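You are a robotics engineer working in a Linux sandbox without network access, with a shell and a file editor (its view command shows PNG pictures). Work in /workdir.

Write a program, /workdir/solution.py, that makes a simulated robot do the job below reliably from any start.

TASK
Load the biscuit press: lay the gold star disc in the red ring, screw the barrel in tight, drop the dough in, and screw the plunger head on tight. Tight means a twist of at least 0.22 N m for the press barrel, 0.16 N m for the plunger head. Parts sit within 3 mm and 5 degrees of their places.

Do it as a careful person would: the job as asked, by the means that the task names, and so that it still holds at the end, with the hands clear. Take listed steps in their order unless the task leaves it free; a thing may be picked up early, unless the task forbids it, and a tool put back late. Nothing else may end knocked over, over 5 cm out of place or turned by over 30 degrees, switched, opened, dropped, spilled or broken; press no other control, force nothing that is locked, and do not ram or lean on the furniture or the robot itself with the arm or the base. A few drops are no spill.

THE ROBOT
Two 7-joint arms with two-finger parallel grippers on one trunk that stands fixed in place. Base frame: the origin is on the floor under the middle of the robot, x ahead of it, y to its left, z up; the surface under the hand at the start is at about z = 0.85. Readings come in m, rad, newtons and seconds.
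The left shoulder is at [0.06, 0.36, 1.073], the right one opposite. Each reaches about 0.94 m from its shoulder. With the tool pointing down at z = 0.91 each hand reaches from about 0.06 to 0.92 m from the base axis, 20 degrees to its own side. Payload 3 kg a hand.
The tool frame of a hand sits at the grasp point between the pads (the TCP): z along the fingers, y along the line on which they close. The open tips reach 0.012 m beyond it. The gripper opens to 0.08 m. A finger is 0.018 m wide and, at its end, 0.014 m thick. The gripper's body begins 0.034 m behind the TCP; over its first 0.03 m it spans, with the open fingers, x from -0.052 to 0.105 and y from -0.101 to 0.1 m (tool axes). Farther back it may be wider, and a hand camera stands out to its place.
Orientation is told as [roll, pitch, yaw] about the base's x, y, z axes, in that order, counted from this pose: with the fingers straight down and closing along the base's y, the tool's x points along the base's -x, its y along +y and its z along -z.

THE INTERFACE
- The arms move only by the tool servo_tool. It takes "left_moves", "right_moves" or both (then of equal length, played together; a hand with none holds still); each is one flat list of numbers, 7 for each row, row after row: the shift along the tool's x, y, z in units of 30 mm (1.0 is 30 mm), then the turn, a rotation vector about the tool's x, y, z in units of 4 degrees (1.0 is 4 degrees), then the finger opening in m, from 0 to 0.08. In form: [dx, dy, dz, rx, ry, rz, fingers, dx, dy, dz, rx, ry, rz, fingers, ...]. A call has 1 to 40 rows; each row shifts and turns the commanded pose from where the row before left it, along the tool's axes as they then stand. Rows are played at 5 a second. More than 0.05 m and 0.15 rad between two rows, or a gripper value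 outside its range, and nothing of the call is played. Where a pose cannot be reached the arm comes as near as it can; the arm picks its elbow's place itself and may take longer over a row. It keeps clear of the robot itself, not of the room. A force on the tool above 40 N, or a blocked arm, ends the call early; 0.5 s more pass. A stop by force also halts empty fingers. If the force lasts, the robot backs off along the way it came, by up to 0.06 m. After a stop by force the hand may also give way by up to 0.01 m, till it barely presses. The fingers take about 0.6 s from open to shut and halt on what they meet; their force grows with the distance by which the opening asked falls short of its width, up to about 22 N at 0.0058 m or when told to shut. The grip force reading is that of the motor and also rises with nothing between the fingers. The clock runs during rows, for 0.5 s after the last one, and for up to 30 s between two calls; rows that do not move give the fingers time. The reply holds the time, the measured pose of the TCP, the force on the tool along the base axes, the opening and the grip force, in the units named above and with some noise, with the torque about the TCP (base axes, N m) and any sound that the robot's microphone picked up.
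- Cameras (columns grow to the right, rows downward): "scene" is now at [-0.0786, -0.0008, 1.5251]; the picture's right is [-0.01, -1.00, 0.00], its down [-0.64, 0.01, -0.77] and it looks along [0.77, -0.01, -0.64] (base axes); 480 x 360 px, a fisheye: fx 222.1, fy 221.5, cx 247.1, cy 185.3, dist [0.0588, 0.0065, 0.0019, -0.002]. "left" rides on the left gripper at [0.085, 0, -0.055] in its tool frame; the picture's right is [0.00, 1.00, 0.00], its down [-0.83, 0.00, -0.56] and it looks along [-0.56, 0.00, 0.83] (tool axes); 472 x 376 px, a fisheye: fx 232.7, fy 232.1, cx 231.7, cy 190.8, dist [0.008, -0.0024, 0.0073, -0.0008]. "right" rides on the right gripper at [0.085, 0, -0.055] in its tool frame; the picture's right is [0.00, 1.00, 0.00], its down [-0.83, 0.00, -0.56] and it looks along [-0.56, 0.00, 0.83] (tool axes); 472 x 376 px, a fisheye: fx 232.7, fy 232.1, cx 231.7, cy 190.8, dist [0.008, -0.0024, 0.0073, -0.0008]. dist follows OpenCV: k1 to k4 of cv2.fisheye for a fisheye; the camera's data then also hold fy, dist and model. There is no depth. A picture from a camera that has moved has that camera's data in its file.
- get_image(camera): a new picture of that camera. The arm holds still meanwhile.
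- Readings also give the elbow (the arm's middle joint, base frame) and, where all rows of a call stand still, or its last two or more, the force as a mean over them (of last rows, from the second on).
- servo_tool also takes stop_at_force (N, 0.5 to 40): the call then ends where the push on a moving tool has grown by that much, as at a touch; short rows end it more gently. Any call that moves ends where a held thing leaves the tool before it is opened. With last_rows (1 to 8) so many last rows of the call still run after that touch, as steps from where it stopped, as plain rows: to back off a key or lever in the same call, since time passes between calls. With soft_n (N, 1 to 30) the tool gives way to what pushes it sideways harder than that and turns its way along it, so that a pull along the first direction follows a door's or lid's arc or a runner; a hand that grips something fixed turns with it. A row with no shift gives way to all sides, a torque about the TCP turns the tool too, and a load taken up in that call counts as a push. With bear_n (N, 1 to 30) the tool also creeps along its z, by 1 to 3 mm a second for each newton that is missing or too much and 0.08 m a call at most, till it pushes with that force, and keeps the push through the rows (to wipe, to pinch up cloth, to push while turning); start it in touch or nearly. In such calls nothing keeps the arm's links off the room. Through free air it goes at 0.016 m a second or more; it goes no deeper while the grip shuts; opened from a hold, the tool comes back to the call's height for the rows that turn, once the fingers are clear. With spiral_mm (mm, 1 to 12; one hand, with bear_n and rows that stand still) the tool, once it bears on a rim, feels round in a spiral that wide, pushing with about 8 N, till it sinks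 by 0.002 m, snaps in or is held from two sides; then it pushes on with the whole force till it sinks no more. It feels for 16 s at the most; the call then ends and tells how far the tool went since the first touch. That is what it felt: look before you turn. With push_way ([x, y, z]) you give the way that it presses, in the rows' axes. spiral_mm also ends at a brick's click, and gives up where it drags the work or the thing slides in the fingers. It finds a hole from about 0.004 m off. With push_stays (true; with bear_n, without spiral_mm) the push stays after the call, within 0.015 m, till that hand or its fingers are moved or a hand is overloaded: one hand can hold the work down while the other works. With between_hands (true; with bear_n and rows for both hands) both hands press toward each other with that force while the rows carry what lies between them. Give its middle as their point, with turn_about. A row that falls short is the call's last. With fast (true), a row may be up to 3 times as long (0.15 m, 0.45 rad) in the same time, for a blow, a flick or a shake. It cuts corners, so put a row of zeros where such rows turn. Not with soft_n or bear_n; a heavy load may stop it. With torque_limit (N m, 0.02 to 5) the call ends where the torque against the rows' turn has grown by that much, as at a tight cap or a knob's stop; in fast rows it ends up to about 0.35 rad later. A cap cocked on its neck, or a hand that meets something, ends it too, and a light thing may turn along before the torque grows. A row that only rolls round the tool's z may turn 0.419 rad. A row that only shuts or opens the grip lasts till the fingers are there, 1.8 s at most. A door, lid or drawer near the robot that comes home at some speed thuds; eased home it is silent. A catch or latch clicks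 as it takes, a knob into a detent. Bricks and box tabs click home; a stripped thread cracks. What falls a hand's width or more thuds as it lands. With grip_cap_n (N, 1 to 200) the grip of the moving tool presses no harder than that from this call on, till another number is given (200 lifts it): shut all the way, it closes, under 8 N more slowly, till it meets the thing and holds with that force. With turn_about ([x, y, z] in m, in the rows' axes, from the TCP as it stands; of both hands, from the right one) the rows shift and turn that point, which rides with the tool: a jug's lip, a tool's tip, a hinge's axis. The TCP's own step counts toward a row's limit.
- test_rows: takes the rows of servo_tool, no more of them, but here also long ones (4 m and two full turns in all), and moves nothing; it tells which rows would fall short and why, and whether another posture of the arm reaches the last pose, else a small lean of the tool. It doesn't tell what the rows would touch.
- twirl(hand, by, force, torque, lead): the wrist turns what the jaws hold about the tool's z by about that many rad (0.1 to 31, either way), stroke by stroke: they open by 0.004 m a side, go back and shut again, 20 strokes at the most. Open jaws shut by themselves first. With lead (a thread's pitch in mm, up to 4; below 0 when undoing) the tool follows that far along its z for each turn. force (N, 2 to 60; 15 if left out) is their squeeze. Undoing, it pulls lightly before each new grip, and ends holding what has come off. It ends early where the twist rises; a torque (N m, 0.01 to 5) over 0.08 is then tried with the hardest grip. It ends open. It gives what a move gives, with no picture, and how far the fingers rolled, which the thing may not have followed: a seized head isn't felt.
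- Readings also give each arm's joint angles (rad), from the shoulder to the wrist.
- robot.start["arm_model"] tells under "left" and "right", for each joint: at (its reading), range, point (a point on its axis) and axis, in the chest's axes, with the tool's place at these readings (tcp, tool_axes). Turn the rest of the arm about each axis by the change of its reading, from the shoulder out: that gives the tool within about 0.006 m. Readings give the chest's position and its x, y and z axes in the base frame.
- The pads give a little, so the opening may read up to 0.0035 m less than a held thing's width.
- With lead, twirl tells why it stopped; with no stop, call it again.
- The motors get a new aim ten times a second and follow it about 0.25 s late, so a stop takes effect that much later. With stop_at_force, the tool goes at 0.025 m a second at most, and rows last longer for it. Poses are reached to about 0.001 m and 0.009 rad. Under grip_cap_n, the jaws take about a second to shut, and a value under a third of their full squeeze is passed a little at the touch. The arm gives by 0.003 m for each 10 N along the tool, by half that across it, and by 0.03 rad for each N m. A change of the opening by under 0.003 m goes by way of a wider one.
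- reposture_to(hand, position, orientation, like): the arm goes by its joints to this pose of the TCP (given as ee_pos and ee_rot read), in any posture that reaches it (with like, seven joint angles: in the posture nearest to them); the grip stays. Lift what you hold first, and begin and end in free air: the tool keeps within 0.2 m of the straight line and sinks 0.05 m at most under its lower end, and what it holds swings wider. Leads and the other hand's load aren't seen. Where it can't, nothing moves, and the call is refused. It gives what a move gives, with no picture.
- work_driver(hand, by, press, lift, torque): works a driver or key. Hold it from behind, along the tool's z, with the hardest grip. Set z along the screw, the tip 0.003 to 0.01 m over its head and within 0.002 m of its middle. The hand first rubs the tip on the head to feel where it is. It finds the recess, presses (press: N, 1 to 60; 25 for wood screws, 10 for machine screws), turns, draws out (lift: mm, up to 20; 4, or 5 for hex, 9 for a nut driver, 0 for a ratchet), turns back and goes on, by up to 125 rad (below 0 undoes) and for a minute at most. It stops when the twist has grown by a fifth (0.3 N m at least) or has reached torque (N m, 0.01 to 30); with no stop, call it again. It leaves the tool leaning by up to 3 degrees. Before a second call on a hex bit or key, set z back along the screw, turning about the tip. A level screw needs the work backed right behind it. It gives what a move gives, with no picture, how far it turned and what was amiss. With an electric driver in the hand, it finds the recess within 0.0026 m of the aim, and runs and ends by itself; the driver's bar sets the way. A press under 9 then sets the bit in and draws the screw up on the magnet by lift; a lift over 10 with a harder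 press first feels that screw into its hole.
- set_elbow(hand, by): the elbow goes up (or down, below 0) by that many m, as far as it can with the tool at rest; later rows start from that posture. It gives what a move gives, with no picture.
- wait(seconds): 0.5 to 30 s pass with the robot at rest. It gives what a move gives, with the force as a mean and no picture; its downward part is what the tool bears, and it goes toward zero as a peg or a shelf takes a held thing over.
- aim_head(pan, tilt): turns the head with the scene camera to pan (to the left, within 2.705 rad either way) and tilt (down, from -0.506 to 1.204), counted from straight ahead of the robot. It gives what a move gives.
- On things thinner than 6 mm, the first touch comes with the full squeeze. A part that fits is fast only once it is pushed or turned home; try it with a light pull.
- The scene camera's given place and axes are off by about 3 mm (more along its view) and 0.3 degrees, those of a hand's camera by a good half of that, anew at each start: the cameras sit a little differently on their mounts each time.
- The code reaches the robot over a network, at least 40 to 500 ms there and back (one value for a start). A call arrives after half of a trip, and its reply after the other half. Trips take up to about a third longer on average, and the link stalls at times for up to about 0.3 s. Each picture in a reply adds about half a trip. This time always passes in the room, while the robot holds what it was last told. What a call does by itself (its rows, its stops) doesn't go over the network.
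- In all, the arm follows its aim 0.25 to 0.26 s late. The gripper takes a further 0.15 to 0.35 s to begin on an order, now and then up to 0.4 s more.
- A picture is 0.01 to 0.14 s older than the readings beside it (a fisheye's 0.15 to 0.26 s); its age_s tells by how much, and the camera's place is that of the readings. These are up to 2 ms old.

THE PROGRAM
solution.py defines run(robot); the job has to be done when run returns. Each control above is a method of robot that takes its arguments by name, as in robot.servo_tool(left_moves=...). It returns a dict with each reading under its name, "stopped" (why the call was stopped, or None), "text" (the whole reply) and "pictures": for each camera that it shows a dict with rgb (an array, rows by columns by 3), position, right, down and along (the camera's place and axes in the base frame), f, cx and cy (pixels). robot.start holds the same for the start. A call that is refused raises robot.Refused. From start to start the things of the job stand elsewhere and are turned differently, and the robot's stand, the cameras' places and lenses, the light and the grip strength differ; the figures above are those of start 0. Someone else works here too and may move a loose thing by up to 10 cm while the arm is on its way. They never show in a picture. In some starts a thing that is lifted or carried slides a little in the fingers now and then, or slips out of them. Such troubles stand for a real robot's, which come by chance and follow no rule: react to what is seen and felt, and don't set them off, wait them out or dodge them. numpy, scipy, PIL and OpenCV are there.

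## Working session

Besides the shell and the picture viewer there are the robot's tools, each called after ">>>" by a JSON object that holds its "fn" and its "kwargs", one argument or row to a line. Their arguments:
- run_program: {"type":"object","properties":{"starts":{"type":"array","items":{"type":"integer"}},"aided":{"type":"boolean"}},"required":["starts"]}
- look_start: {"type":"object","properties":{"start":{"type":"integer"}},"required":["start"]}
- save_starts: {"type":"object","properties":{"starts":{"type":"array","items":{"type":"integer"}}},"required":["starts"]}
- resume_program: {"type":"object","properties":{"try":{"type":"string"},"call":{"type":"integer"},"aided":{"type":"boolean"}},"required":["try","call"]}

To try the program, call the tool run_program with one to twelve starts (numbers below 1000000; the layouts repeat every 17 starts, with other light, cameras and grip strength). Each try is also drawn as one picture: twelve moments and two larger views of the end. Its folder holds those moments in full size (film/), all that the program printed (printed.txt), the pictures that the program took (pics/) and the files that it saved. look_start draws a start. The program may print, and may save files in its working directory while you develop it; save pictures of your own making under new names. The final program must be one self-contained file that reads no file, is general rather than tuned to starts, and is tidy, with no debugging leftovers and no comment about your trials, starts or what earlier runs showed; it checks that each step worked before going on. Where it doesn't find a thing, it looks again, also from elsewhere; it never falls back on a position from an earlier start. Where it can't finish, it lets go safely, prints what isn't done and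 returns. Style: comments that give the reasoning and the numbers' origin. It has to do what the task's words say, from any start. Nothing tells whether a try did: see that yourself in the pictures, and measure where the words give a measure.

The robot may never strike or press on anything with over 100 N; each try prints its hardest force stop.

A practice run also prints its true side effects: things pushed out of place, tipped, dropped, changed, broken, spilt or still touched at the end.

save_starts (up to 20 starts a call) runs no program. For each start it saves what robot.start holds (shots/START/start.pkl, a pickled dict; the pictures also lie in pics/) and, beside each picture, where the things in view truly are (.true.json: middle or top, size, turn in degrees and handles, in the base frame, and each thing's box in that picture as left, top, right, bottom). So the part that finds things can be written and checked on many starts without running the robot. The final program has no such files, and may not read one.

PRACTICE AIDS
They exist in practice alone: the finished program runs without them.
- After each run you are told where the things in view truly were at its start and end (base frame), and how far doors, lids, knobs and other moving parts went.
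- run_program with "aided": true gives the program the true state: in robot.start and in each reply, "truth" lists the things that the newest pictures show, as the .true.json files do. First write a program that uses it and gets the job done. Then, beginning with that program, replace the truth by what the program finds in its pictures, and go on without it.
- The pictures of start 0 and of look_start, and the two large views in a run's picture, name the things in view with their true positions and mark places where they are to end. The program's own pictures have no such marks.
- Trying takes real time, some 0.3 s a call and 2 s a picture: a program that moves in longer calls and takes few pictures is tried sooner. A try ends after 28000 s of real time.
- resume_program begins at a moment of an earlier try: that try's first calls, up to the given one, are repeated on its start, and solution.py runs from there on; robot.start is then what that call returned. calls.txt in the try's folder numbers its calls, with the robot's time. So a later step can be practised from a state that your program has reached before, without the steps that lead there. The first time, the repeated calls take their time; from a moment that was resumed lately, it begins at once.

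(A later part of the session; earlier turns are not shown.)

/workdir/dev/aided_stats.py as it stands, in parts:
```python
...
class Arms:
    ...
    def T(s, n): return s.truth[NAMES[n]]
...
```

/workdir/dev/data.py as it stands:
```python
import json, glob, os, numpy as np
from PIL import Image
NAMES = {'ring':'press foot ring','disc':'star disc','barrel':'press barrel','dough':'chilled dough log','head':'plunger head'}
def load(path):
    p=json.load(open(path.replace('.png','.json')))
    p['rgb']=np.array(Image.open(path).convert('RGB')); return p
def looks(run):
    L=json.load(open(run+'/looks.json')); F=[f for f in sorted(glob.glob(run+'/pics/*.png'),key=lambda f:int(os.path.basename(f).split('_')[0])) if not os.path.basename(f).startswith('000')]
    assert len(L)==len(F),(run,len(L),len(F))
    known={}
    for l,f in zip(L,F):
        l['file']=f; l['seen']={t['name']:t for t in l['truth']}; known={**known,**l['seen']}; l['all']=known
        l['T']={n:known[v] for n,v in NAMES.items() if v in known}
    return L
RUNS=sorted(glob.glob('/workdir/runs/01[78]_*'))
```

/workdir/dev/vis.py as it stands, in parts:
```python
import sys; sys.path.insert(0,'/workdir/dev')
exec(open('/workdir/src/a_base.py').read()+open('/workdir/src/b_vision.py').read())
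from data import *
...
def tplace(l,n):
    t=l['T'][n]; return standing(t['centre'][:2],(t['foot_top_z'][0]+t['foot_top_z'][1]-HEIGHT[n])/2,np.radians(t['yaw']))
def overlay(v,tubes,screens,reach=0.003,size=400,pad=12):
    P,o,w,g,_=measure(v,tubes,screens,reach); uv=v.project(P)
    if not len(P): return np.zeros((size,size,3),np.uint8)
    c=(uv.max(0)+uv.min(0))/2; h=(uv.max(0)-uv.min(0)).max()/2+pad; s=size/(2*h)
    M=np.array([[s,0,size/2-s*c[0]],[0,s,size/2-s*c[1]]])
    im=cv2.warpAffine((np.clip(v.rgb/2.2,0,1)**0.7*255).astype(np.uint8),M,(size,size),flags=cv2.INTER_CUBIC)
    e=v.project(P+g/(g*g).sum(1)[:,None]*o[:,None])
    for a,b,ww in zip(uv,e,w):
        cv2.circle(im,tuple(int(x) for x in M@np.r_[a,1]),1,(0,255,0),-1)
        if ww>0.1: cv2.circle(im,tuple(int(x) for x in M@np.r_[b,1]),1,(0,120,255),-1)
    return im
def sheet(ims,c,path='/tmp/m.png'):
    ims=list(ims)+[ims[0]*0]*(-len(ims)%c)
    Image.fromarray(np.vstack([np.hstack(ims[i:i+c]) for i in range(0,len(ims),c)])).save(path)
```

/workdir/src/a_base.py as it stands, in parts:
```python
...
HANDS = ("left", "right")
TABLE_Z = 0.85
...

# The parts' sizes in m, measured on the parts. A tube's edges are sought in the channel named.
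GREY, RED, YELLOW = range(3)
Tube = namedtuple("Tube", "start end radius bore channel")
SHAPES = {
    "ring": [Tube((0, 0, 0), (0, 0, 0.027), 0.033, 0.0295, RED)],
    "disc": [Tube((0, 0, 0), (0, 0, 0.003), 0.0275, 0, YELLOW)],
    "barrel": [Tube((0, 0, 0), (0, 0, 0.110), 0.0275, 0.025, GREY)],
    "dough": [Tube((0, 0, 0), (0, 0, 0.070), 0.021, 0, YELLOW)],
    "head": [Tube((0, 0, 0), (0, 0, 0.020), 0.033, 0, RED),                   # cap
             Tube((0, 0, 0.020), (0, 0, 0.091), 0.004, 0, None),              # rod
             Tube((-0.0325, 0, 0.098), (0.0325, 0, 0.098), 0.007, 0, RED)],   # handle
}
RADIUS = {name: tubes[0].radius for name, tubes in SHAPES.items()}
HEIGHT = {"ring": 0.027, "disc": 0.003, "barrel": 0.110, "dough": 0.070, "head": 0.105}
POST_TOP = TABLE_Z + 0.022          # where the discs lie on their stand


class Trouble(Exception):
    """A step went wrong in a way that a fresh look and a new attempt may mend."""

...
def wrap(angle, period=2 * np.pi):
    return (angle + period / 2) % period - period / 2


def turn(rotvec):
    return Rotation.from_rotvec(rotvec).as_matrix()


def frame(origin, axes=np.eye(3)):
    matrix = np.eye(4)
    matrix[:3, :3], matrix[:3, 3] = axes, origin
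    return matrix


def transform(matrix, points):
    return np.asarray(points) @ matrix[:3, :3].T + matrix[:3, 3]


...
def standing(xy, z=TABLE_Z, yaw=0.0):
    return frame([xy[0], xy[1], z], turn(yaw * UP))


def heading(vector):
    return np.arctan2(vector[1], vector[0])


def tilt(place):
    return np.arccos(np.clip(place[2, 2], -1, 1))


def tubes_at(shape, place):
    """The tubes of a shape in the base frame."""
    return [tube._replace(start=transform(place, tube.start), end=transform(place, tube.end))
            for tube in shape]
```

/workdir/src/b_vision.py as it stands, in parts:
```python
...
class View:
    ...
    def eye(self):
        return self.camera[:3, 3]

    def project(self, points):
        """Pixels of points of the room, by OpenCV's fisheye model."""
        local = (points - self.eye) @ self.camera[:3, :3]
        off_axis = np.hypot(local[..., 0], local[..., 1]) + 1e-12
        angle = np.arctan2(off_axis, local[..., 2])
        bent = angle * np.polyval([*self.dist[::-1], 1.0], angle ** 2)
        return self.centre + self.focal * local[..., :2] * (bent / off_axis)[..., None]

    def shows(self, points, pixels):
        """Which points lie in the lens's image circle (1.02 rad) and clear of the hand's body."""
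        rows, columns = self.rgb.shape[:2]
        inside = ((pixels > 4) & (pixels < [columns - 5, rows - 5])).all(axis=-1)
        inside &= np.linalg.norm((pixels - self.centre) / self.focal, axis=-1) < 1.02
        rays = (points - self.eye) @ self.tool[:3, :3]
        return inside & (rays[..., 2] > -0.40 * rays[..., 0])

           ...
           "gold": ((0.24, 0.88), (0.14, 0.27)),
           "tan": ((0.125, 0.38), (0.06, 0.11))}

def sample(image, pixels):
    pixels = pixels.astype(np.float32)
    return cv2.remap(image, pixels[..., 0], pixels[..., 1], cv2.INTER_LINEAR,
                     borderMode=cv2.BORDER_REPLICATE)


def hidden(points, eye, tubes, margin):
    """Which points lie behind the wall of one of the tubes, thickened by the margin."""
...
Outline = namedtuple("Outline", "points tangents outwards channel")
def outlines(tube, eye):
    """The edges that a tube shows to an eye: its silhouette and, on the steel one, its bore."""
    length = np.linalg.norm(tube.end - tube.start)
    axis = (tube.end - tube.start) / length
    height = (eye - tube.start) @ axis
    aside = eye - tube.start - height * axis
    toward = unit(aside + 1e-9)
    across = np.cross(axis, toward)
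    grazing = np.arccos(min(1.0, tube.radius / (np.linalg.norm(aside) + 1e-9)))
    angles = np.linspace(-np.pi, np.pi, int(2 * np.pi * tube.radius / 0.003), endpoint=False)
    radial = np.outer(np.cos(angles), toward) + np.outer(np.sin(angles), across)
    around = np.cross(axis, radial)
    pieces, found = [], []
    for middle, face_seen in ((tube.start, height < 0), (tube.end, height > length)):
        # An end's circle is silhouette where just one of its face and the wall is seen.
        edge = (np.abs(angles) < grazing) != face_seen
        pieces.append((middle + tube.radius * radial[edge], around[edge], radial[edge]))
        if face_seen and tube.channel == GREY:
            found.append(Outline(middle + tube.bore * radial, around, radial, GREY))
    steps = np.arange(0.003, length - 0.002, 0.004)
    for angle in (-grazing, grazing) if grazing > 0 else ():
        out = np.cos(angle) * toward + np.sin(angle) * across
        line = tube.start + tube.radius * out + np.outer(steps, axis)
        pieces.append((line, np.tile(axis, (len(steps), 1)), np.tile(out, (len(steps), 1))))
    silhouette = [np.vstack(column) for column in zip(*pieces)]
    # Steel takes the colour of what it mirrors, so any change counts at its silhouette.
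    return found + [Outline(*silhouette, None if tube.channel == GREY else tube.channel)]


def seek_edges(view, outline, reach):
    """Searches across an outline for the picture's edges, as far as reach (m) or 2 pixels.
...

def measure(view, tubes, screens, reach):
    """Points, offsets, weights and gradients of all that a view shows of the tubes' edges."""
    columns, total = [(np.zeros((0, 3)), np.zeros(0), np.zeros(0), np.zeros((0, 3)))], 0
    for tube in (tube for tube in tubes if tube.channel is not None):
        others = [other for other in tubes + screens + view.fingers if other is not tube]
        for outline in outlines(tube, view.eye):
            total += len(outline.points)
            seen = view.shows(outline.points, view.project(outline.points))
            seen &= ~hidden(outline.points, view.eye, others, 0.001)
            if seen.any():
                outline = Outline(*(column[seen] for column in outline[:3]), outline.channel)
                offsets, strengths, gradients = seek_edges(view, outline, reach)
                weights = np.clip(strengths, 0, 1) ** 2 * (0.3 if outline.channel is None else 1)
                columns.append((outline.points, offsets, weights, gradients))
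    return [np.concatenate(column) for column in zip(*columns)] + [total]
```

```bash
cd /workdir; python3 - <<'E'
s=open('src/a_base.py').read()
a=s.index("# The parts' sizes"); b=s.index("POST_TOP")
s=s[:a]+'''# The parts' sizes in m, measured on the parts.
RADIUS = {"ring": 0.033, "disc": 0.0275, "barrel": 0.0275, "dough": 0.021, "head": 0.033}
HEIGHT = {"ring": 0.027, "disc": 0.003, "barrel": 0.110, "dough": 0.070, "head": 0.105}

# Their looks, as tubes that end a little short where an edge is rounded or chamfered. A tube's
# edges are sought in the picture channel that it names; one without a channel only hides things.
GREY, RED, YELLOW = range(3)
Tube = namedtuple("Tube", "start end radius bore channel")
SHAPES = {
    "ring": [Tube((0, 0, 0.001), (0, 0, 0.0275), 0.0327, 0.0295, RED)],
    "disc": [Tube((0, 0, 0.0005), (0, 0, 0.0033), 0.027, 0, YELLOW)],
    "barrel": [Tube((0, 0, 0.0015), (0, 0, 0.110), 0.0275, 0.025, GREY),
               Tube((0, 0, 0.050), (0, 0, 0.088), 0.029, 0, GREY)],           # fluted grip
    "dough": [Tube((0, 0, 0.003), (0, 0, 0.0675), 0.0206, 0, YELLOW)],
    "head": [Tube((0, 0, 0.0012), (0, 0, 0.018), 0.0325, 0, RED),             # cap
             Tube((0, 0, 0.020), (0, 0, 0.091), 0.004, 0, None),              # rod
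             Tube((-0.029, 0, 0.099), (0.029, 0, 0.099), 0.0065, 0, RED)],    # handle
}
'''+s[b:]
open('src/a_base.py','w').write(s)
s=open('src/b_vision.py').read()
s=s.replace("if face_seen and tube.channel == GREY:","if face_seen and tube.channel == GREY and tube.bore:")
s=s.replace('''           "tan": ((0.125, 0.38), (0.06, 0.11))}''','''           "tan": ((0.125, 0.38), (0.06, 0.11)),
           "wood": ((0.40, 0.45), (0.22, 0.17))}''')
s=s[:s.index("def measure(")]+'''def measure(view, tubes, screens, reach):
    """Seeks every edge of the tubes that the view shows, with the screens standing in the way.

    Gives the points, their offsets, clearness (0 to 1), weights and gradients, and the share of
    the edges that is in sight.
    """
    columns, total = [(np.zeros((0, 3)), *np.zeros((3, 0)), np.zeros((0, 3)))], 0
    for tube in (tube for tube in tubes if tube.channel is not None):
        others = [other for other in tubes + screens + view.fingers if other is not tube]
        for outline in outlines(tube, view.eye):
            total += len(outline.points)
            seen = view.shows(outline.points, view.project(outline.points))
            seen &= ~hidden(outline.points, view.eye, others, 0.0007)
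            if seen.any():
                outline = Outline(*(column[seen] for column in outline[:3]), outline.channel)
                offsets, strengths, gradients = seek_edges(view, outline, reach)
                weights = np.full(len(offsets), 0.25 if outline.channel is None else 1.0)
                columns.append((outline.points, offsets, np.clip(strengths, 0, 1) ** 2, weights,
                                gradients))
    columns = [np.concatenate(column) for column in zip(*columns)]
    return *columns, len(columns[0]) / total


Fit = namedtuple("Fit", "shift support in_sight mount")


def fit(views, tubes, screens, about, spread, reach=0.008, mount_spread=np.zeros(6)):
    """Shifts and turns tubes as one body till their edges lie on those in the pictures.

    spread is how far they may be off, in m and rad along and about the axes of the frame about.
    With a mount_spread the camera's seat on the hand is solved for too. The support is the
    share of the edges in sight that the pictures confirm.
    """
    scale = np.r_[spread, mount_spread]
    cameras = [view.camera for view in views]
    solution = np.zeros(12)

    def motion(six):
        return frame(six[:3], turn(six[3:]))

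    def levers(points, gradients, origin):
        torque = np.cross(points - origin[:3, 3], gradients)
        return np.hstack([gradients @ origin[:3, :3], torque @ origin[:3, :3]])

    for width in (reach, reach, reach / 2, 0.002, 0.001):
        moved = about @ motion(solution[:6])
        shift = moved @ np.linalg.inv(about)
        rows, in_sight = [], 0.0
        for view, camera in zip(views, cameras):
            view.camera = camera @ motion(solution[6:])
            points, offsets, clear, weights, gradients, share = measure(
                view, tubes_at(tubes, shift), screens, width)
            jacobian = np.hstack([levers(points, gradients, moved),
                                  -levers(points, gradients, view.camera)])
            rows.append((jacobian, offsets, clear, weights, np.linalg.norm(gradients, axis=1)))
            in_sight = max(in_sight, share)
            view.camera = camera
        jacobian, offsets, clear, weights, pixels_per_m = map(np.concatenate, zip(*rows))
        # Reweighted least squares, in units of the spreads. Edges are good to about a pixel.
        wanted, jacobian = offsets + jacobian @ solution, jacobian * scale
        misses, tolerance = offsets, np.maximum(0.8, 0.4 * width * pixels_per_m)
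        for _ in range(5):
            trust = clear * weights / (1 + (misses / tolerance) ** 2)
            scaled = np.linalg.solve((jacobian.T * trust) @ jacobian + np.eye(12),
                                     (jacobian.T * trust) @ wanted)
            misses = wanted - jacobian @ scaled
        solution = scaled * scale
    confirmed = clear * (np.abs(misses) < np.maximum(1.0, 0.001 * pixels_per_m))
    return Fit(about @ motion(solution[:6]) @ np.linalg.inv(about),
               confirmed @ weights / (weights.sum() + 1e-9), in_sight, motion(solution[6:]))


# ---------------------------------------------------------------------------------------------
# Searching the table

CELL = 0.002
GRID = np.stack(np.meshgrid(np.arange(0.34, 1.0, CELL), np.arange(-0.56, 0.56, CELL),
                            indexing="ij"), axis=-1)

# Level slices through a standing part: height, inner and outer radius, and weight. The part's
# colour must fill those of positive weight and be missing from the others.
SLICES = {
    "ring": ("red", [(0.026, 0.028, 0.033, 0.6), (0.008, 0.025, 0.032, 0.4),
                     (0.027, 0.037, 0.043, -0.5)]),
    "head": ("red", [(0.018, 0.010, 0.030, 0.5), (0.099, 0.0, 0.006, 0.5),
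                     (0.018, 0.037, 0.043, -0.3)]),
    "dough": ("tan", [(0.066, 0.0, 0.018, 0.6), (0.015, 0.0, 0.018, 0.4),
                      (0.070, 0.025, 0.031, -0.8)]),
    "disc": ("gold", [(0.003, 0.014, 0.025, 1.0), (0.003, 0.030, 0.036, -0.8)]),
}


def overhead(view, image, z):
    """An image laid out on GRID at the height z, and which cells of it the view shows."""
    points = np.dstack([GRID, np.full(GRID.shape[:2], z)])
    pixels = view.project(points)
    return sample(image, pixels), view.shows(points, pixels)


def mean_over(layer, shape, half=0.07):
    """For each cell, a layer's mean over a shape round it, given as a test of offsets x, y."""
    steps = CELL * np.arange(-round(half / CELL), round(half / CELL) + 1)
    kernel = shape(*np.meshgrid(steps, steps, indexing="ij")).astype(np.float32)
    return cv2.filter2D(layer.astype(np.float32), -1, kernel / kernel.sum())


def standing_score(view, name, foot):
    """For each cell, how much the view looks as if the part stood there (about 1 at best)."""
    if name == "barrel":
        # Grey on grey: only its rim stands out, lighter than the bore all the way round.
        layer, shown = overhead(view, view.channels[GREY], foot + HEIGHT[name])
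        score = 0.0
        for angle in np.linspace(0, 2 * np.pi, 24, endpoint=False):
            way = np.array([np.cos(angle), np.sin(angle)]) / CELL
            bore, rim, beyond = (np.roll(layer, np.round(-radius * way).astype(int), (0, 1))
                                 for radius in (0.0215, 0.0265, 0.032))
            score += (np.clip((rim - bore) / 0.12, -1, 1)
                      + 0.5 * np.clip((rim - beyond) / 0.12, -0.3, 1)) / 36
        return score * (mean_over(shown, lambda x, y: np.hypot(x, y) < 0.032) > 0.99)
    colour, slices = SLICES[name]
    likeness, score = view.likeness(colour), 0.0
    for height, inner, outer, weight in slices:
        layer, shown = overhead(view, likeness, foot + height)
        score += weight * mean_over(np.where(shown, layer, weight < 0),
                                    lambda x, y: (inner <= np.hypot(x, y)) & (np.hypot(x, y) <= outer))
    return score


def peaks(score, count):
    """The places of the highest peaks of a score on GRID."""
    cells = np.argwhere(score == ndimage.maximum_filter(score, size=15))
    return [GRID[i, j] for i, j in sorted(cells, key=lambda cell: -score[tuple(cell)])[:count]]


def bar_heading(views, colour, middle, lengths, widths):
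    """The heading along which a bar of a colour runs through a point."""
    headings = np.radians(np.arange(0, 180, 3))
    along, across = (v.ravel() for v in np.meshgrid(np.r_[lengths, -lengths], widths))
    offsets = np.column_stack([along, across, 0 * along])
    points = np.stack([transform(standing(middle, middle[2], yaw), offsets) for yaw in headings])
    votes = sum(sample(view.likeness(colour), view.project(points)).mean(axis=1) for view in views)
    return headings[ndimage.gaussian_filter1d(votes, 1.5, mode="wrap").argmax()]


def free_table(views, tubes):
    """For each cell, the distance to the table's edge or to anything on it but the tubes.

    Bare steel is smooth and colourless. Its gleams lie elsewhere in each view, so a cell counts
    as taken only where half of the views that show it agree.
    """
    taken = shown_by = 0
    table = np.dstack([GRID, np.full(GRID.shape[:2], TABLE_Z)])[::2, ::2]
    for view in views:
        grey = np.log(view.channels[GREY] + 0.3)
        edges = np.hypot(cv2.Sobel(grey, -1, 1, 0), cv2.Sobel(grey, -1, 0, 1)) / 8 > 0.022
        busy, shown = overhead(view, (edges | (view.hue[..., 1] > 0.12)).astype(np.float32), TABLE_Z)
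        covered = hidden(table, view.eye, tubes + view.fingers, 0.008)
        shown &= ~covered.repeat(2, 0).repeat(2, 1)[:shown.shape[0], :shown.shape[1]]
        taken += shown & ndimage.binary_dilation(shown & (busy > 0.5), iterations=2)
        shown_by += shown
    free = 2 * taken < shown_by
    for tube in tubes:
        free |= np.linalg.norm(GRID - tube.start[:2], axis=-1) < tube.radius + 0.014
    # Specks under a centimetre across are grain, stains or the parts' own shadows.
    blobs, _ = ndimage.label(~free)
    free |= np.bincount(blobs.ravel())[blobs] < 60
    return CELL * ndimage.distance_transform_edt(np.pad(free, 1))[1:-1, 1:-1]
'''
open('src/b_vision.py','w').write(s)
s=open('dev/vis.py').read().replace("P,o,w,g,_=measure","P,o,w,_,g,_=measure"); open('dev/vis.py','w').write(s)
E
cd dev; cat > t_detect.py <<'E'
from vis import *
import time
ims=[]
for r in RUNS:
    L=looks(r); V=[view(l) for l in L[:4]]; P={n:tplace(L[3],n) for n in NAMES}; out=[]; t0=time.time()
    for n in NAMES:
        foot=POST_TOP if n=='disc' else TABLE_Z
        S=sum(np.maximum(standing_score(v,n,foot),0) for v in V); pk=peaks(S,2); row=[]
        for xy in pk:
            yaw=bar_heading(V,'red',np.r_[xy,0.949],np.arange(0.008,0.028,0.004),[0]) if n=='head' else 0
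            pl=standing(xy,foot,yaw)
            f=fit(V,tubes_at(SHAPES[n],pl),[],pl,[.005,.005,0,0,0,.2*(n=='head')]); q=f.shift@pl
            i,j=np.round((xy-GRID[0,0])/CELL).astype(int)
            row.append('%.1f/%.2f e%3.0f'%(S[i,j],f.support,1000*np.linalg.norm(q[:2,3]-P[n][:2,3])))
            if n=='head' and xy is pk[0]: row[-1]+=' y%.0f'%np.degrees(wrap(heading(q[:,0])-heading(P[n][:,0]),np.pi))
        if n=='disc': row[0]+=' y%.0f'%np.degrees(wrap(bar_heading(V,'wood',np.r_[pk[0],0.862],np.arange(0.03,0.1,0.005),np.arange(-0.028,0.03,0.008))-heading(P[n][:,0]),np.pi))
        out.append(n[:2]+' '+' '.join(row))
    print(r[-7:],' | '.join(out),'%.1fs'%(time.time()-t0))
    D=free_table(V,[t for n in P for t in tubes_at(SHAPES[n],P[n]) if n!='disc'])
    im=(np.clip(np.median([overhead(v,v.rgb,TABLE_Z)[0] for v in V],0)/2,0,1)*255).astype(np.uint8)
    im[D==0,2]=255; im[D>0.05,1]=200; ims.append(im[::-1,::-1][30:,50:-50])
sheet(ims,4)
E
python3 t_detect.py
```

```text
_start3 ri 2.8/0.91 e  1 2.6/0.50 e115 | di 3.4/0.94 e  1 y3 0.0/0.10 e 90 | ba 2.9/0.46 e  1 0.9/0.19 e120 | do 2.4/0.62 e  2 0.6/0.04 e 49 | he 3.6/0.68 e  1 y3 1.1/0.30 e119 8.3s
_start4 ri 2.7/0.76 e  3 1.9/0.21 e215 | di 3.6/0.94 e  3 y0 0.0/0.13 e 89 | ba 3.4/0.63 e  3 1.2/0.20 e 53 | do 3.4/0.76 e  3 0.5/0.28 e559 | he 3.3/0.69 e  4 y1 1.1/0.31 e222 8.0s
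_start5 ri 2.8/0.66 e  3 1.6/0.46 e269 | di 3.5/0.62 e  2 y0 0.0/0.11 e 88 | ba 1.8/0.55 e  2 1.2/0.23 e336 | do 2.6/0.81 e  2 0.2/0.17 e479 | he 2.0/0.74 e  2 y0 1.2/0.36 e264 7.9s
_start6 ri 3.1/0.88 e  1 2.2/0.43 e296 | di 3.7/0.90 e  0 y1 0.0/0.15 e 87 | ba 2.9/0.63 e  1 0.9/0.15 e 76 | do 2.5/0.97 e  2 0.6/0.14 e277 | he 3.4/0.82 e  2 y-1 1.2/0.06 e279 8.0s
_start7 ri 3.0/0.98 e  2 2.3/0.44 e127 | di 2.8/0.93 e  4 y0 0.0/0.17 e 87 | ba 3.2/0.68 e  3 1.0/0.27 e217 | do 2.4/0.89 e  3 0.4/0.03 e 54 | he 3.6/0.87 e  1 y0 1.2/0.45 e124 7.6s
_start8 ri 3.0/0.88 e  1 2.1/0.37 e209 | di 3.6/0.87 e  0 y0 0.0/0.15 e 89 | ba 2.5/0.54 e  1 1.0/0.25 e529 | do 2.3/0.56 e  1 0.5/0.32 e711 | he 2.7/0.66 e  1 y-0 1.1/0.09 e201 7.7s
start10 ri 3.1/0.95 e  2 2.2/0.53 e261 | di 3.5/1.00 e  2 y0 0.0/0.15 e 92 | ba 3.1/0.64 e  2 0.9/0.25 e285 | do 2.7/0.93 e  1 0.3/0.35 e643 | he 2.8/0.83 e  1 y-1 1.3/0.06 e238 7.5s
start11 ri 2.3/0.73 e  1 2.2/0.38 e162 | di 3.5/0.78 e  2 y2 0.0/0.22 e132 | ba 2.8/0.49 e  2 1.0/0.18 e207 | do 3.1/0.78 e  2 0.4/0.03 e 78 | he 3.2/0.67 e  2 y-1 1.2/0.44 e161 7.9s
start12 ri 2.7/0.89 e  1 2.3/0.42 e384 | di 3.6/1.00 e  1 y1 0.0/0.17 e 92 | ba 3.3/0.73 e  1 1.1/0.20 e 51 | do 3.3/0.96 e  1 0.6/0.04 e 47 | he 3.6/0.86 e  2 y0 1.6/0.42 e381 7.6s
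start13 ri 2.9/0.87 e  5 2.4/0.44 e182 | di 3.5/1.00 e  5 y2 0.0/0.15 e 86 | ba 2.2/0.67 e  6 0.9/0.17 e318 | do 3.3/0.92 e  5 0.4/0.36 e477 | he 3.6/0.81 e  5 y-0 1.1/0.07 e350 7.4s
start14 ri 2.5/0.72 e  3 2.2/0.40 e219 | di 3.5/0.77 e  1 y1 0.0/0.17 e 84 | ba 3.4/0.55 e  2 1.0/0.17 e 53 | do 3.3/0.62 e  4 0.4/0.02 e 55 | he 2.9/0.63 e  2 y1 1.0/0.17 e344 5.4s
start15 ri 3.2/0.93 e  1 2.5/0.41 e170 | di 2.8/1.00 e  2 y0 0.0/0.11 e 85 | ba 3.3/0.77 e  1 1.1/0.17 e 57 | do 2.8/0.88 e  2 0.5/0.22 e411 | he 3.6/0.85 e  2 y0 1.3/0.06 e141 4.8s
start16 ri 2.5/0.56 e  2 2.0/0.32 e174 | di 2.7/0.59 e  1 y3 0.0/0.19 e118 | ba 1.8/0.46 e  1 0.9/0.18 e245 | do 2.4/0.79 e  1 0.4/0.14 e595 | he 3.3/0.50 e  4 y1 1.3/0.05 e152 6.6s
start19 ri 3.0/0.94 e  1 1.7/0.32 e315 | di 3.6/0.96 e  2 y1 0.0/0.14 e 84 | ba 3.3/0.58 e  1 1.0/0.15 e244 | do 2.4/0.90 e  1 0.5/0.14 e411 | he 2.8/0.71 e  2 y0 1.2/0.06 e302 8.4s
_start2 ri 3.2/0.92 e  2 1.7/0.30 e306 | di 3.7/1.00 e  2 y1 0.0/0.12 e 87 | ba 3.5/0.68 e  2 1.1/0.15 e244 | do 2.4/0.94 e  3 0.4/0.02 e 84 | he 2.8/0.71 e  2 y0 1.2/0.05 e299 7.9s
_start9 ri 2.7/0.72 e  3 2.4/0.32 e209 | di 2.8/0.74 e  2 y0 0.0/0.14 e 88 | ba 1.9/0.77 e  3 0.8/0.26 e433 | do 3.2/0.68 e  1 0.3/0.35 e644 | he 3.1/0.65 e  3 y0 1.1/0.05 e191 7.7s
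```

View /tmp/m.png

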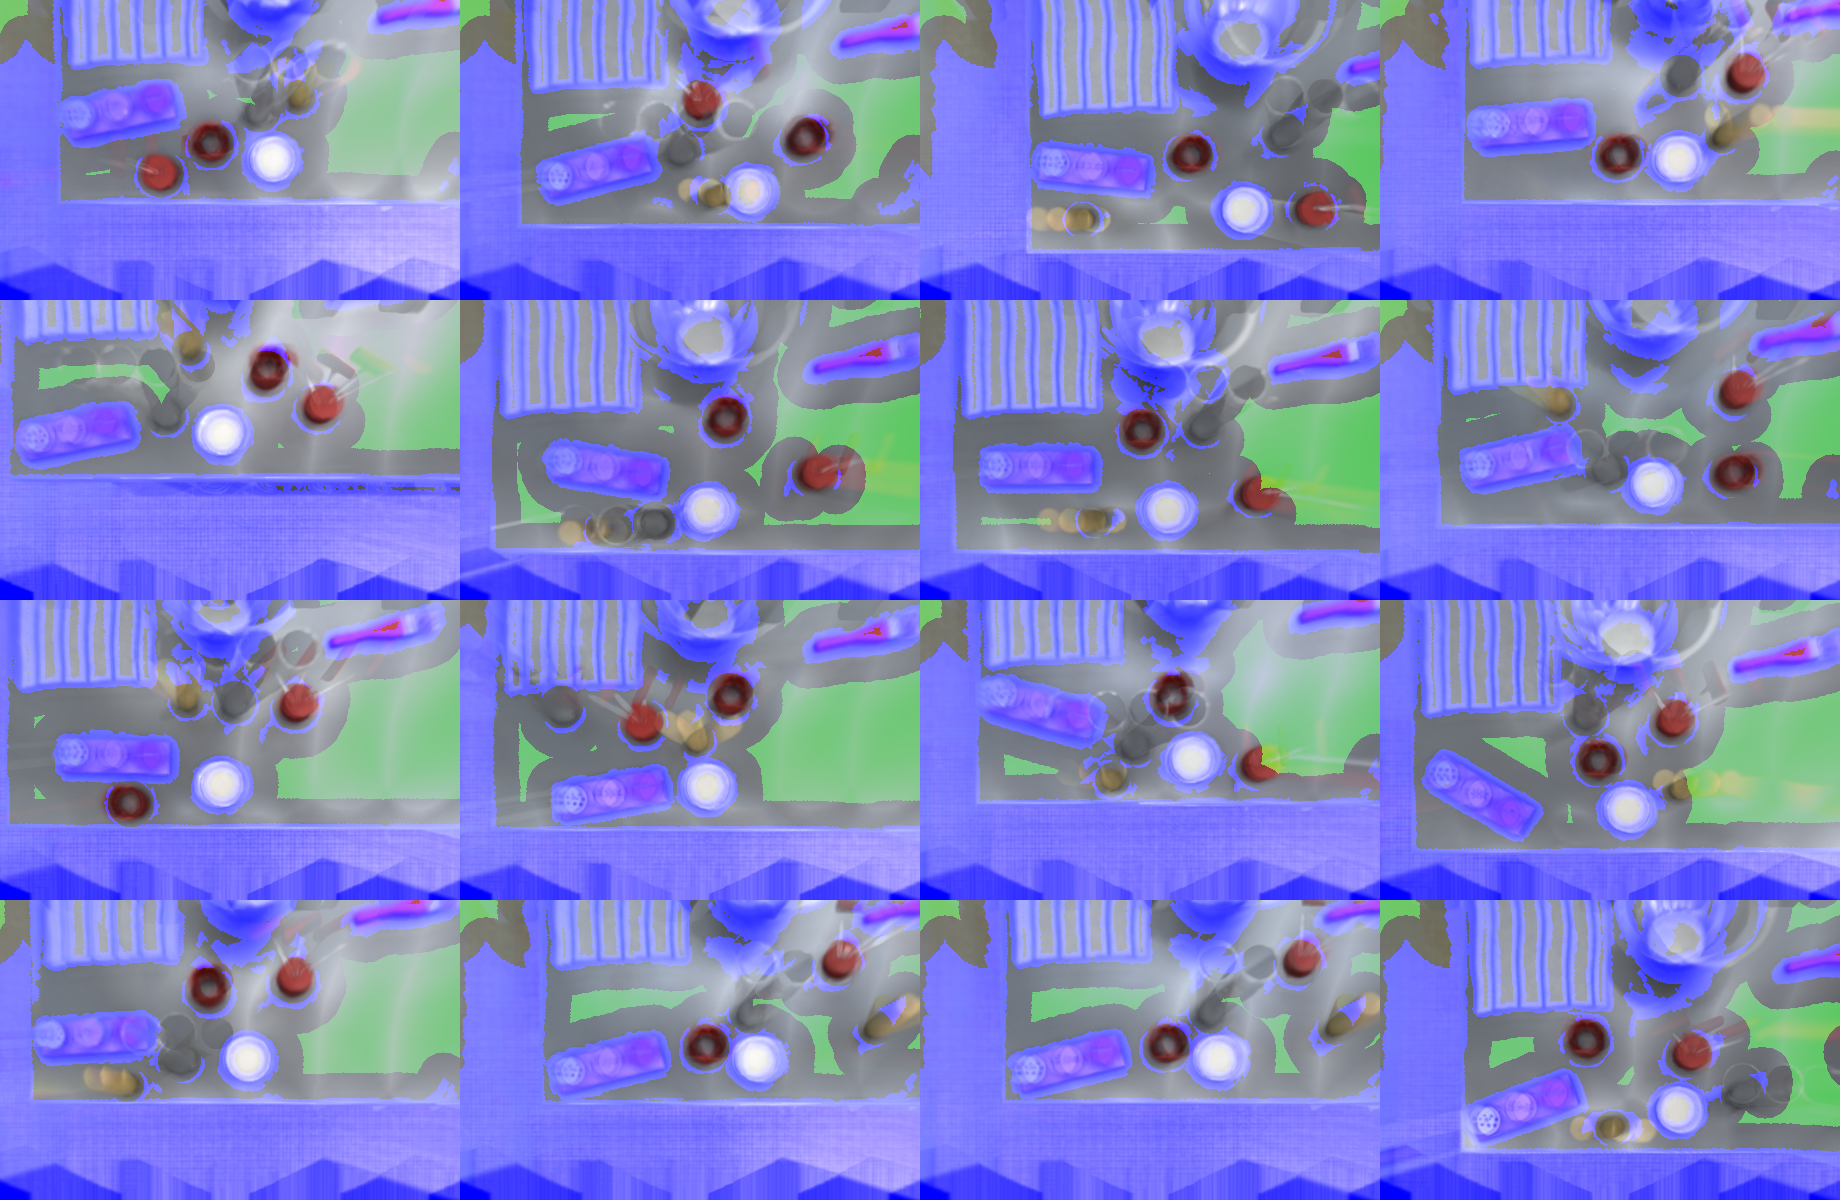

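```bash
cd /workdir/dev; cat > t_fit.py <<'E'
from vis import *
import pickle,sys
ref=pickle.load(open('mounts.pkl','rb')); rng=np.random.default_rng(0)
E={}
def scr(l,skip): return [t for k in l['T'] if k not in skip for t in tubes_at(SHAPES[k],tplace(l,k))]
for r in RUNS:
    L=looks(r); M={}
    for h in HANDS:
        ls=[l for l in L if l['tag']=='calib' and l['cam']==h]; pl=tplace(ls[0],'ring')
        f=fit([view(l) for l in ls],tubes_at(SHAPES['ring'],pl),scr(ls[0],['ring']),pl,[.01,.01,0,0,0,0],mount_spread=[.002,.002,.003,.003,.003,.003])
        M[h]=f.mount; d=np.linalg.inv(ref[r,h])@f.mount
        E.setdefault('mount',[]).append(np.r_[d[:3,3]*1000,np.degrees(Rotation.from_matrix(d[:3,:3]).as_rotvec()),f.support])
    for l in L:
        if l['cam']=='scene' or ' ' not in l['tag']: continue
        tag,n=l['tag'].split(); v=view(l,M[l['cam']]); tool=v.tool
        def go(key,names,about,spread,noise,reach=0.008):
            pl={k:tplace(l,k) for k in names}; d=frame(about[:3,:3]@(rng.normal(size=3)*noise))
            f=fit([v],[t for k in names for t in tubes_at(SHAPES[k],d@pl[k])],scr(l,names+['disc']*('ring' in names)),d@about,spread,reach)
            q=f.shift@d@pl[names[-1]]; e=tool[:3,:3].T@(q[:3,3]-pl[names[-1]][:3,3])
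            E.setdefault(key,[]).append(np.r_[e*1000,np.degrees(tilt(q)),f.support,f.in_sight])
        if l['T'][n]['tilt']>0: continue
        if tag=='approach':
            dz=l['pose'][2]-l['T'][n]['foot_top_z'][1]
            if np.linalg.norm(np.array(l['pose'][:2])-l['T'][n]['centre'][:2])>0.01: continue
            go('%s %s'%(n,'high' if dz>0.05 else 'near' if dz>0.02 else 'at'),[n],tplace(l,n),[.005,.005,0,0,0,.1*(n=='head')],np.array([.002,.002,0]))
        if tag in('carried','hover'):
            go('%s %s inhand'%(n,tag),[n],tool,[.004,.001,.005,.03,.05,.03*(n=='head')],np.array([.002,0,.003]))
            if n!='ring': go('%s %s target'%(n,tag),['ring'] if n in('disc','barrel') else ['ring','barrel'],tplace(l,'ring'),[.005,.005,0,0,0,0],np.array([.002,.002,0]))
        if tag in('released','above') and n!='dough':
            go('%s %s free'%(n,tag),[n],tplace(l,n),[.005,.005,.005,.05,.05,.1*(n=='head')],np.array([.001,.001,.002]))
for k,v in sorted(E.items()):
    v=np.array(v); print('%-22s n=%2d mean'%(k,len(v)),v.mean(0),'sd',v.std(0),'max',abs(v[:,:4]).max(0),'min',v[:,4:].min(0))
E
time python3 t_fit.py
```

```text
barrel above free      n=16 mean [ 0.17 -0.42 -0.38  0.37  0.9   0.71] sd [1.02 0.67 0.35 0.17 0.02 0.03] max [2.41 1.48 0.87 0.67] min [0.87 0.65]
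barrel at              n=16 mean [-0.35  0.06 -0.    0.    0.81  0.52] sd [0.78 0.57 0.   0.   0.05 0.03] max [2.1  1.46 0.01 0.  ] min [0.69 0.46]
barrel carried inhand  n=14 mean [ 0.24  0.03 -0.14  0.34  0.85  0.46] sd [0.49 0.63 0.48 0.22 0.02 0.03] max [1.05 1.08 0.94 0.95] min [0.79 0.39]
barrel carried target  n=14 mean [-0.26 -0.39 -0.    0.    0.93  0.66] sd [0.6  0.59 0.   0.   0.09 0.04] max [1.4  1.63 0.01 0.  ] min [0.64 0.61]
barrel high            n=16 mean [-0.03 -0.06 -0.    0.    0.85  0.72] sd [0.69 0.56 0.   0.   0.02 0.  ] max [1.59 1.46 0.01 0.  ] min [0.81 0.72]
barrel hover inhand    n=14 mean [ 0.33 -0.07 -0.44  0.43  0.85  0.47] sd [0.64 0.58 0.68 0.32 0.04 0.04] max [1.43 0.96 2.22 1.24] min [0.72 0.39]
barrel hover target    n=14 mean [-0.15 -0.32 -0.    0.    0.97  0.62] sd [0.61 0.59 0.   0.   0.02 0.01] max [1.12 1.38 0.01 0.  ] min [0.92 0.61]
barrel near            n=16 mean [-0.26  0.08 -0.    0.    0.87  0.74] sd [0.69 0.54 0.   0.   0.02 0.  ] max [1.38 1.46 0.01 0.  ] min [0.82 0.73]
barrel released free   n=16 mean [ 0.28 -0.44 -0.59  0.34  0.91  0.71] sd [0.96 0.6  0.36 0.16 0.01 0.03] max [2.22 1.12 1.05 0.71] min [0.89 0.66]
disc above free        n=16 mean [ 0.23  0.18 -0.24  0.6   1.    0.69] sd [0.76 0.36 0.99 0.3  0.   0.03] max [1.56 0.86 2.45 1.24] min [1.   0.64]
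disc at                n=16 mean [-0.8   0.32 -0.    0.    1.    1.  ] sd [0.54 0.48 0.   0.   0.01 0.  ] max [2.14 1.14 0.01 0.  ] min [0.96 1.  ]
disc carried inhand    n= 9 mean [-0.77  0.66  0.04  0.29  1.    0.75] sd [0.49 0.36 0.38 0.19 0.01 0.01] max [1.64 1.32 0.71 0.57] min [0.98 0.73]
disc carried target    n= 9 mean [0.06 0.31 0.   0.   0.87 0.98] sd [0.44 0.48 0.   0.   0.11 0.05] max [0.76 1.09 0.   0.  ] min [0.59 0.82]
disc high              n=16 mean [-0.08  0.05 -0.    0.    1.    1.  ] sd [0.54 0.4  0.   0.   0.01 0.  ] max [1.27 0.77 0.   0.  ] min [0.98 1.  ]
disc hover inhand      n= 9 mean [-0.51  0.53  0.09  0.4   1.    0.75] sd [0.48 0.46 0.28 0.15 0.01 0.01] max [0.98 1.46 0.48 0.55] min [0.98 0.73]
disc hover target      n= 9 mean [-0.02  0.43  0.    0.    0.6   0.8 ] sd [0.41 0.51 0.   0.   0.06 0.1 ] max [0.7  1.11 0.   0.  ] min [0.5  0.51]
disc near              n=16 mean [-0.72  0.19 -0.    0.    1.    1.  ] sd [0.58 0.44 0.   0.   0.   0.  ] max [2.14 1.03 0.   0.  ] min [1. 1.]
disc released free     n=16 mean [ 0.32  0.27 -0.76  0.72  1.    0.61] sd [0.87 0.37 0.68 0.25 0.   0.02] max [1.61 1.06 2.3  1.2 ] min [0.98 0.55]
dough at               n=18 mean [-0.81  0.31 -0.02  0.    0.72  1.  ] sd [0.61 0.58 0.08 0.   0.07 0.  ] max [1.56 1.82 0.33 0.  ] min [0.54 1.  ]
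dough carried inhand   n=15 mean [-0.17  0.03 -2.14  1.68  0.99  0.71] sd [0.43 0.59 0.27 0.78 0.02 0.02] max [1.21 1.26 2.52 3.39] min [0.93 0.68]
dough carried target   n=15 mean [ 0.11  0.12 -0.    0.    0.88  0.56] sd [0.46 0.58 0.   0.   0.04 0.01] max [0.93 1.33 0.   0.  ] min [0.75 0.54]
dough high             n=19 mean [ 0.11  0.1  -0.01  0.    0.97  1.  ] sd [0.42 0.55 0.03 0.   0.03 0.  ] max [0.84 1.38 0.12 0.  ] min [0.9 1. ]
dough hover inhand     n=14 mean [-0.62  0.14 -1.83  1.61  0.78  0.35] sd [1.11 0.82 0.35 0.64 0.05 0.02] max [3.3  1.45 2.56 2.99] min [0.68 0.32]
dough hover target     n=14 mean [ 0.62  0.04 -0.    0.    0.8   0.54] sd [0.49 0.7  0.   0.   0.05 0.01] max [1.34 1.41 0.01 0.  ] min [0.68 0.52]
dough near             n=18 mean [-0.76  0.32  0.02  0.    0.92  1.  ] sd [0.42 0.55 0.06 0.   0.06 0.  ] max [1.57 1.68 0.27 0.  ] min [0.69 1.  ]
head above free        n=15 mean [-0.01 -0.41 -0.05  0.48  0.87  0.93] sd [0.53 0.6  0.56 0.36 0.02 0.  ] max [0.83 1.67 1.06 1.2 ] min [0.79 0.93]
head at                n=16 mean [-0.17  0.02  0.    0.    0.96  0.95] sd [0.51 0.54 0.   0.   0.03 0.01] max [0.98 0.87 0.   0.  ] min [0.89 0.94]
head carried inhand    n= 8 mean [ 0.68  0.02 -0.65  0.51  0.99  0.78] sd [0.52 0.7  0.3  0.23 0.03 0.01] max [1.43 1.31 1.11 0.81] min [0.91 0.77]
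head carried target    n= 8 mean [-0.08 -0.19 -0.    0.    0.86  0.36] sd [0.39 0.52 0.   0.   0.05 0.01] max [0.57 0.85 0.   0.  ] min [0.76 0.34]
head high              n=19 mean [-0.25 -0.18  0.    0.    0.77  0.93] sd [0.7  0.49 0.   0.   0.05 0.  ] max [1.55 1.06 0.01 0.  ] min [0.62 0.93]
head hover inhand      n= 8 mean [ 0.59  0.07 -0.67  0.5   0.98  0.78] sd [0.44 0.54 0.45 0.23 0.03 0.01] max [1.44 0.82 1.28 0.78] min [0.91 0.77]
head hover target      n= 8 mean [-0.07 -0.27 -0.    0.    0.86  0.35] sd [0.44 0.53 0.   0.   0.02 0.  ] max [0.64 1.03 0.   0.  ] min [0.83 0.34]
head near              n=16 mean [ 0.   -0.02  0.    0.    0.89  0.92] sd [0.51 0.53 0.   0.   0.03 0.  ] max [1.31 0.88 0.01 0.  ] min [0.78 0.91]
head released free     n=15 mean [ 0.07 -0.36 -0.14  0.2   0.91  0.92] sd [0.48 0.62 0.48 0.1  0.02 0.  ] max [0.87 1.44 0.82 0.39] min [0.86 0.92]
mount                  n=32 mean [ 0.32  0.19 -0.07  0.06 -0.08 -0.01  0.89] sd [0.56 0.5  0.27 0.12 0.11 0.17 0.02] max [1.65 1.14 0.55 0.29] min [-0.34 -0.31  0.85]
ring above free        n= 8 mean [-0.01  0.2  -0.08  1.52  0.92  1.  ] sd [0.49 0.62 0.71 0.42 0.03 0.  ] max [0.77 1.14 1.38 2.14] min [0.87 1.  ]
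ring at                n= 8 mean [-0.3   0.34 -0.    0.    0.93  1.  ] sd [0.64 0.58 0.   0.   0.07 0.  ] max [1.34 1.43 0.01 0.  ] min [0.78 1.  ]
ring carried inhand    n= 8 mean [ 0.2   0.38 -0.36  0.32  1.    0.83] sd [0.49 0.69 0.4  0.11 0.   0.01] max [0.87 1.43 0.87 0.48] min [1.   0.81]
ring high              n= 9 mean [-0.11  0.2  -0.    0.    0.92  1.  ] sd [0.54 0.58 0.   0.   0.04 0.  ] max [0.85 0.99 0.   0.  ] min [0.85 1.  ]
ring hover inhand      n= 8 mean [ 0.13  0.27 -0.21  0.29  1.    0.8 ] sd [0.52 0.73 0.25 0.1  0.   0.06] max [0.93 1.24 0.7  0.43] min [1.   0.64]
ring near              n= 8 mean [-0.24  0.29  0.    0.    0.96  1.  ] sd [0.55 0.52 0.   0.   0.05 0.  ] max [1.1  1.08 0.01 0.  ] min [0.84 1.  ]
ring released free     n= 8 mean [0.08 0.41 0.01 0.43 0.95 1.  ] sd [0.34 0.63 0.25 0.15 0.03 0.  ] max [0.63 1.35 0.41 0.63] min [0.9 1. ]
real	0m55.347s
user	0m50.800s
sys	0m1.158s
```

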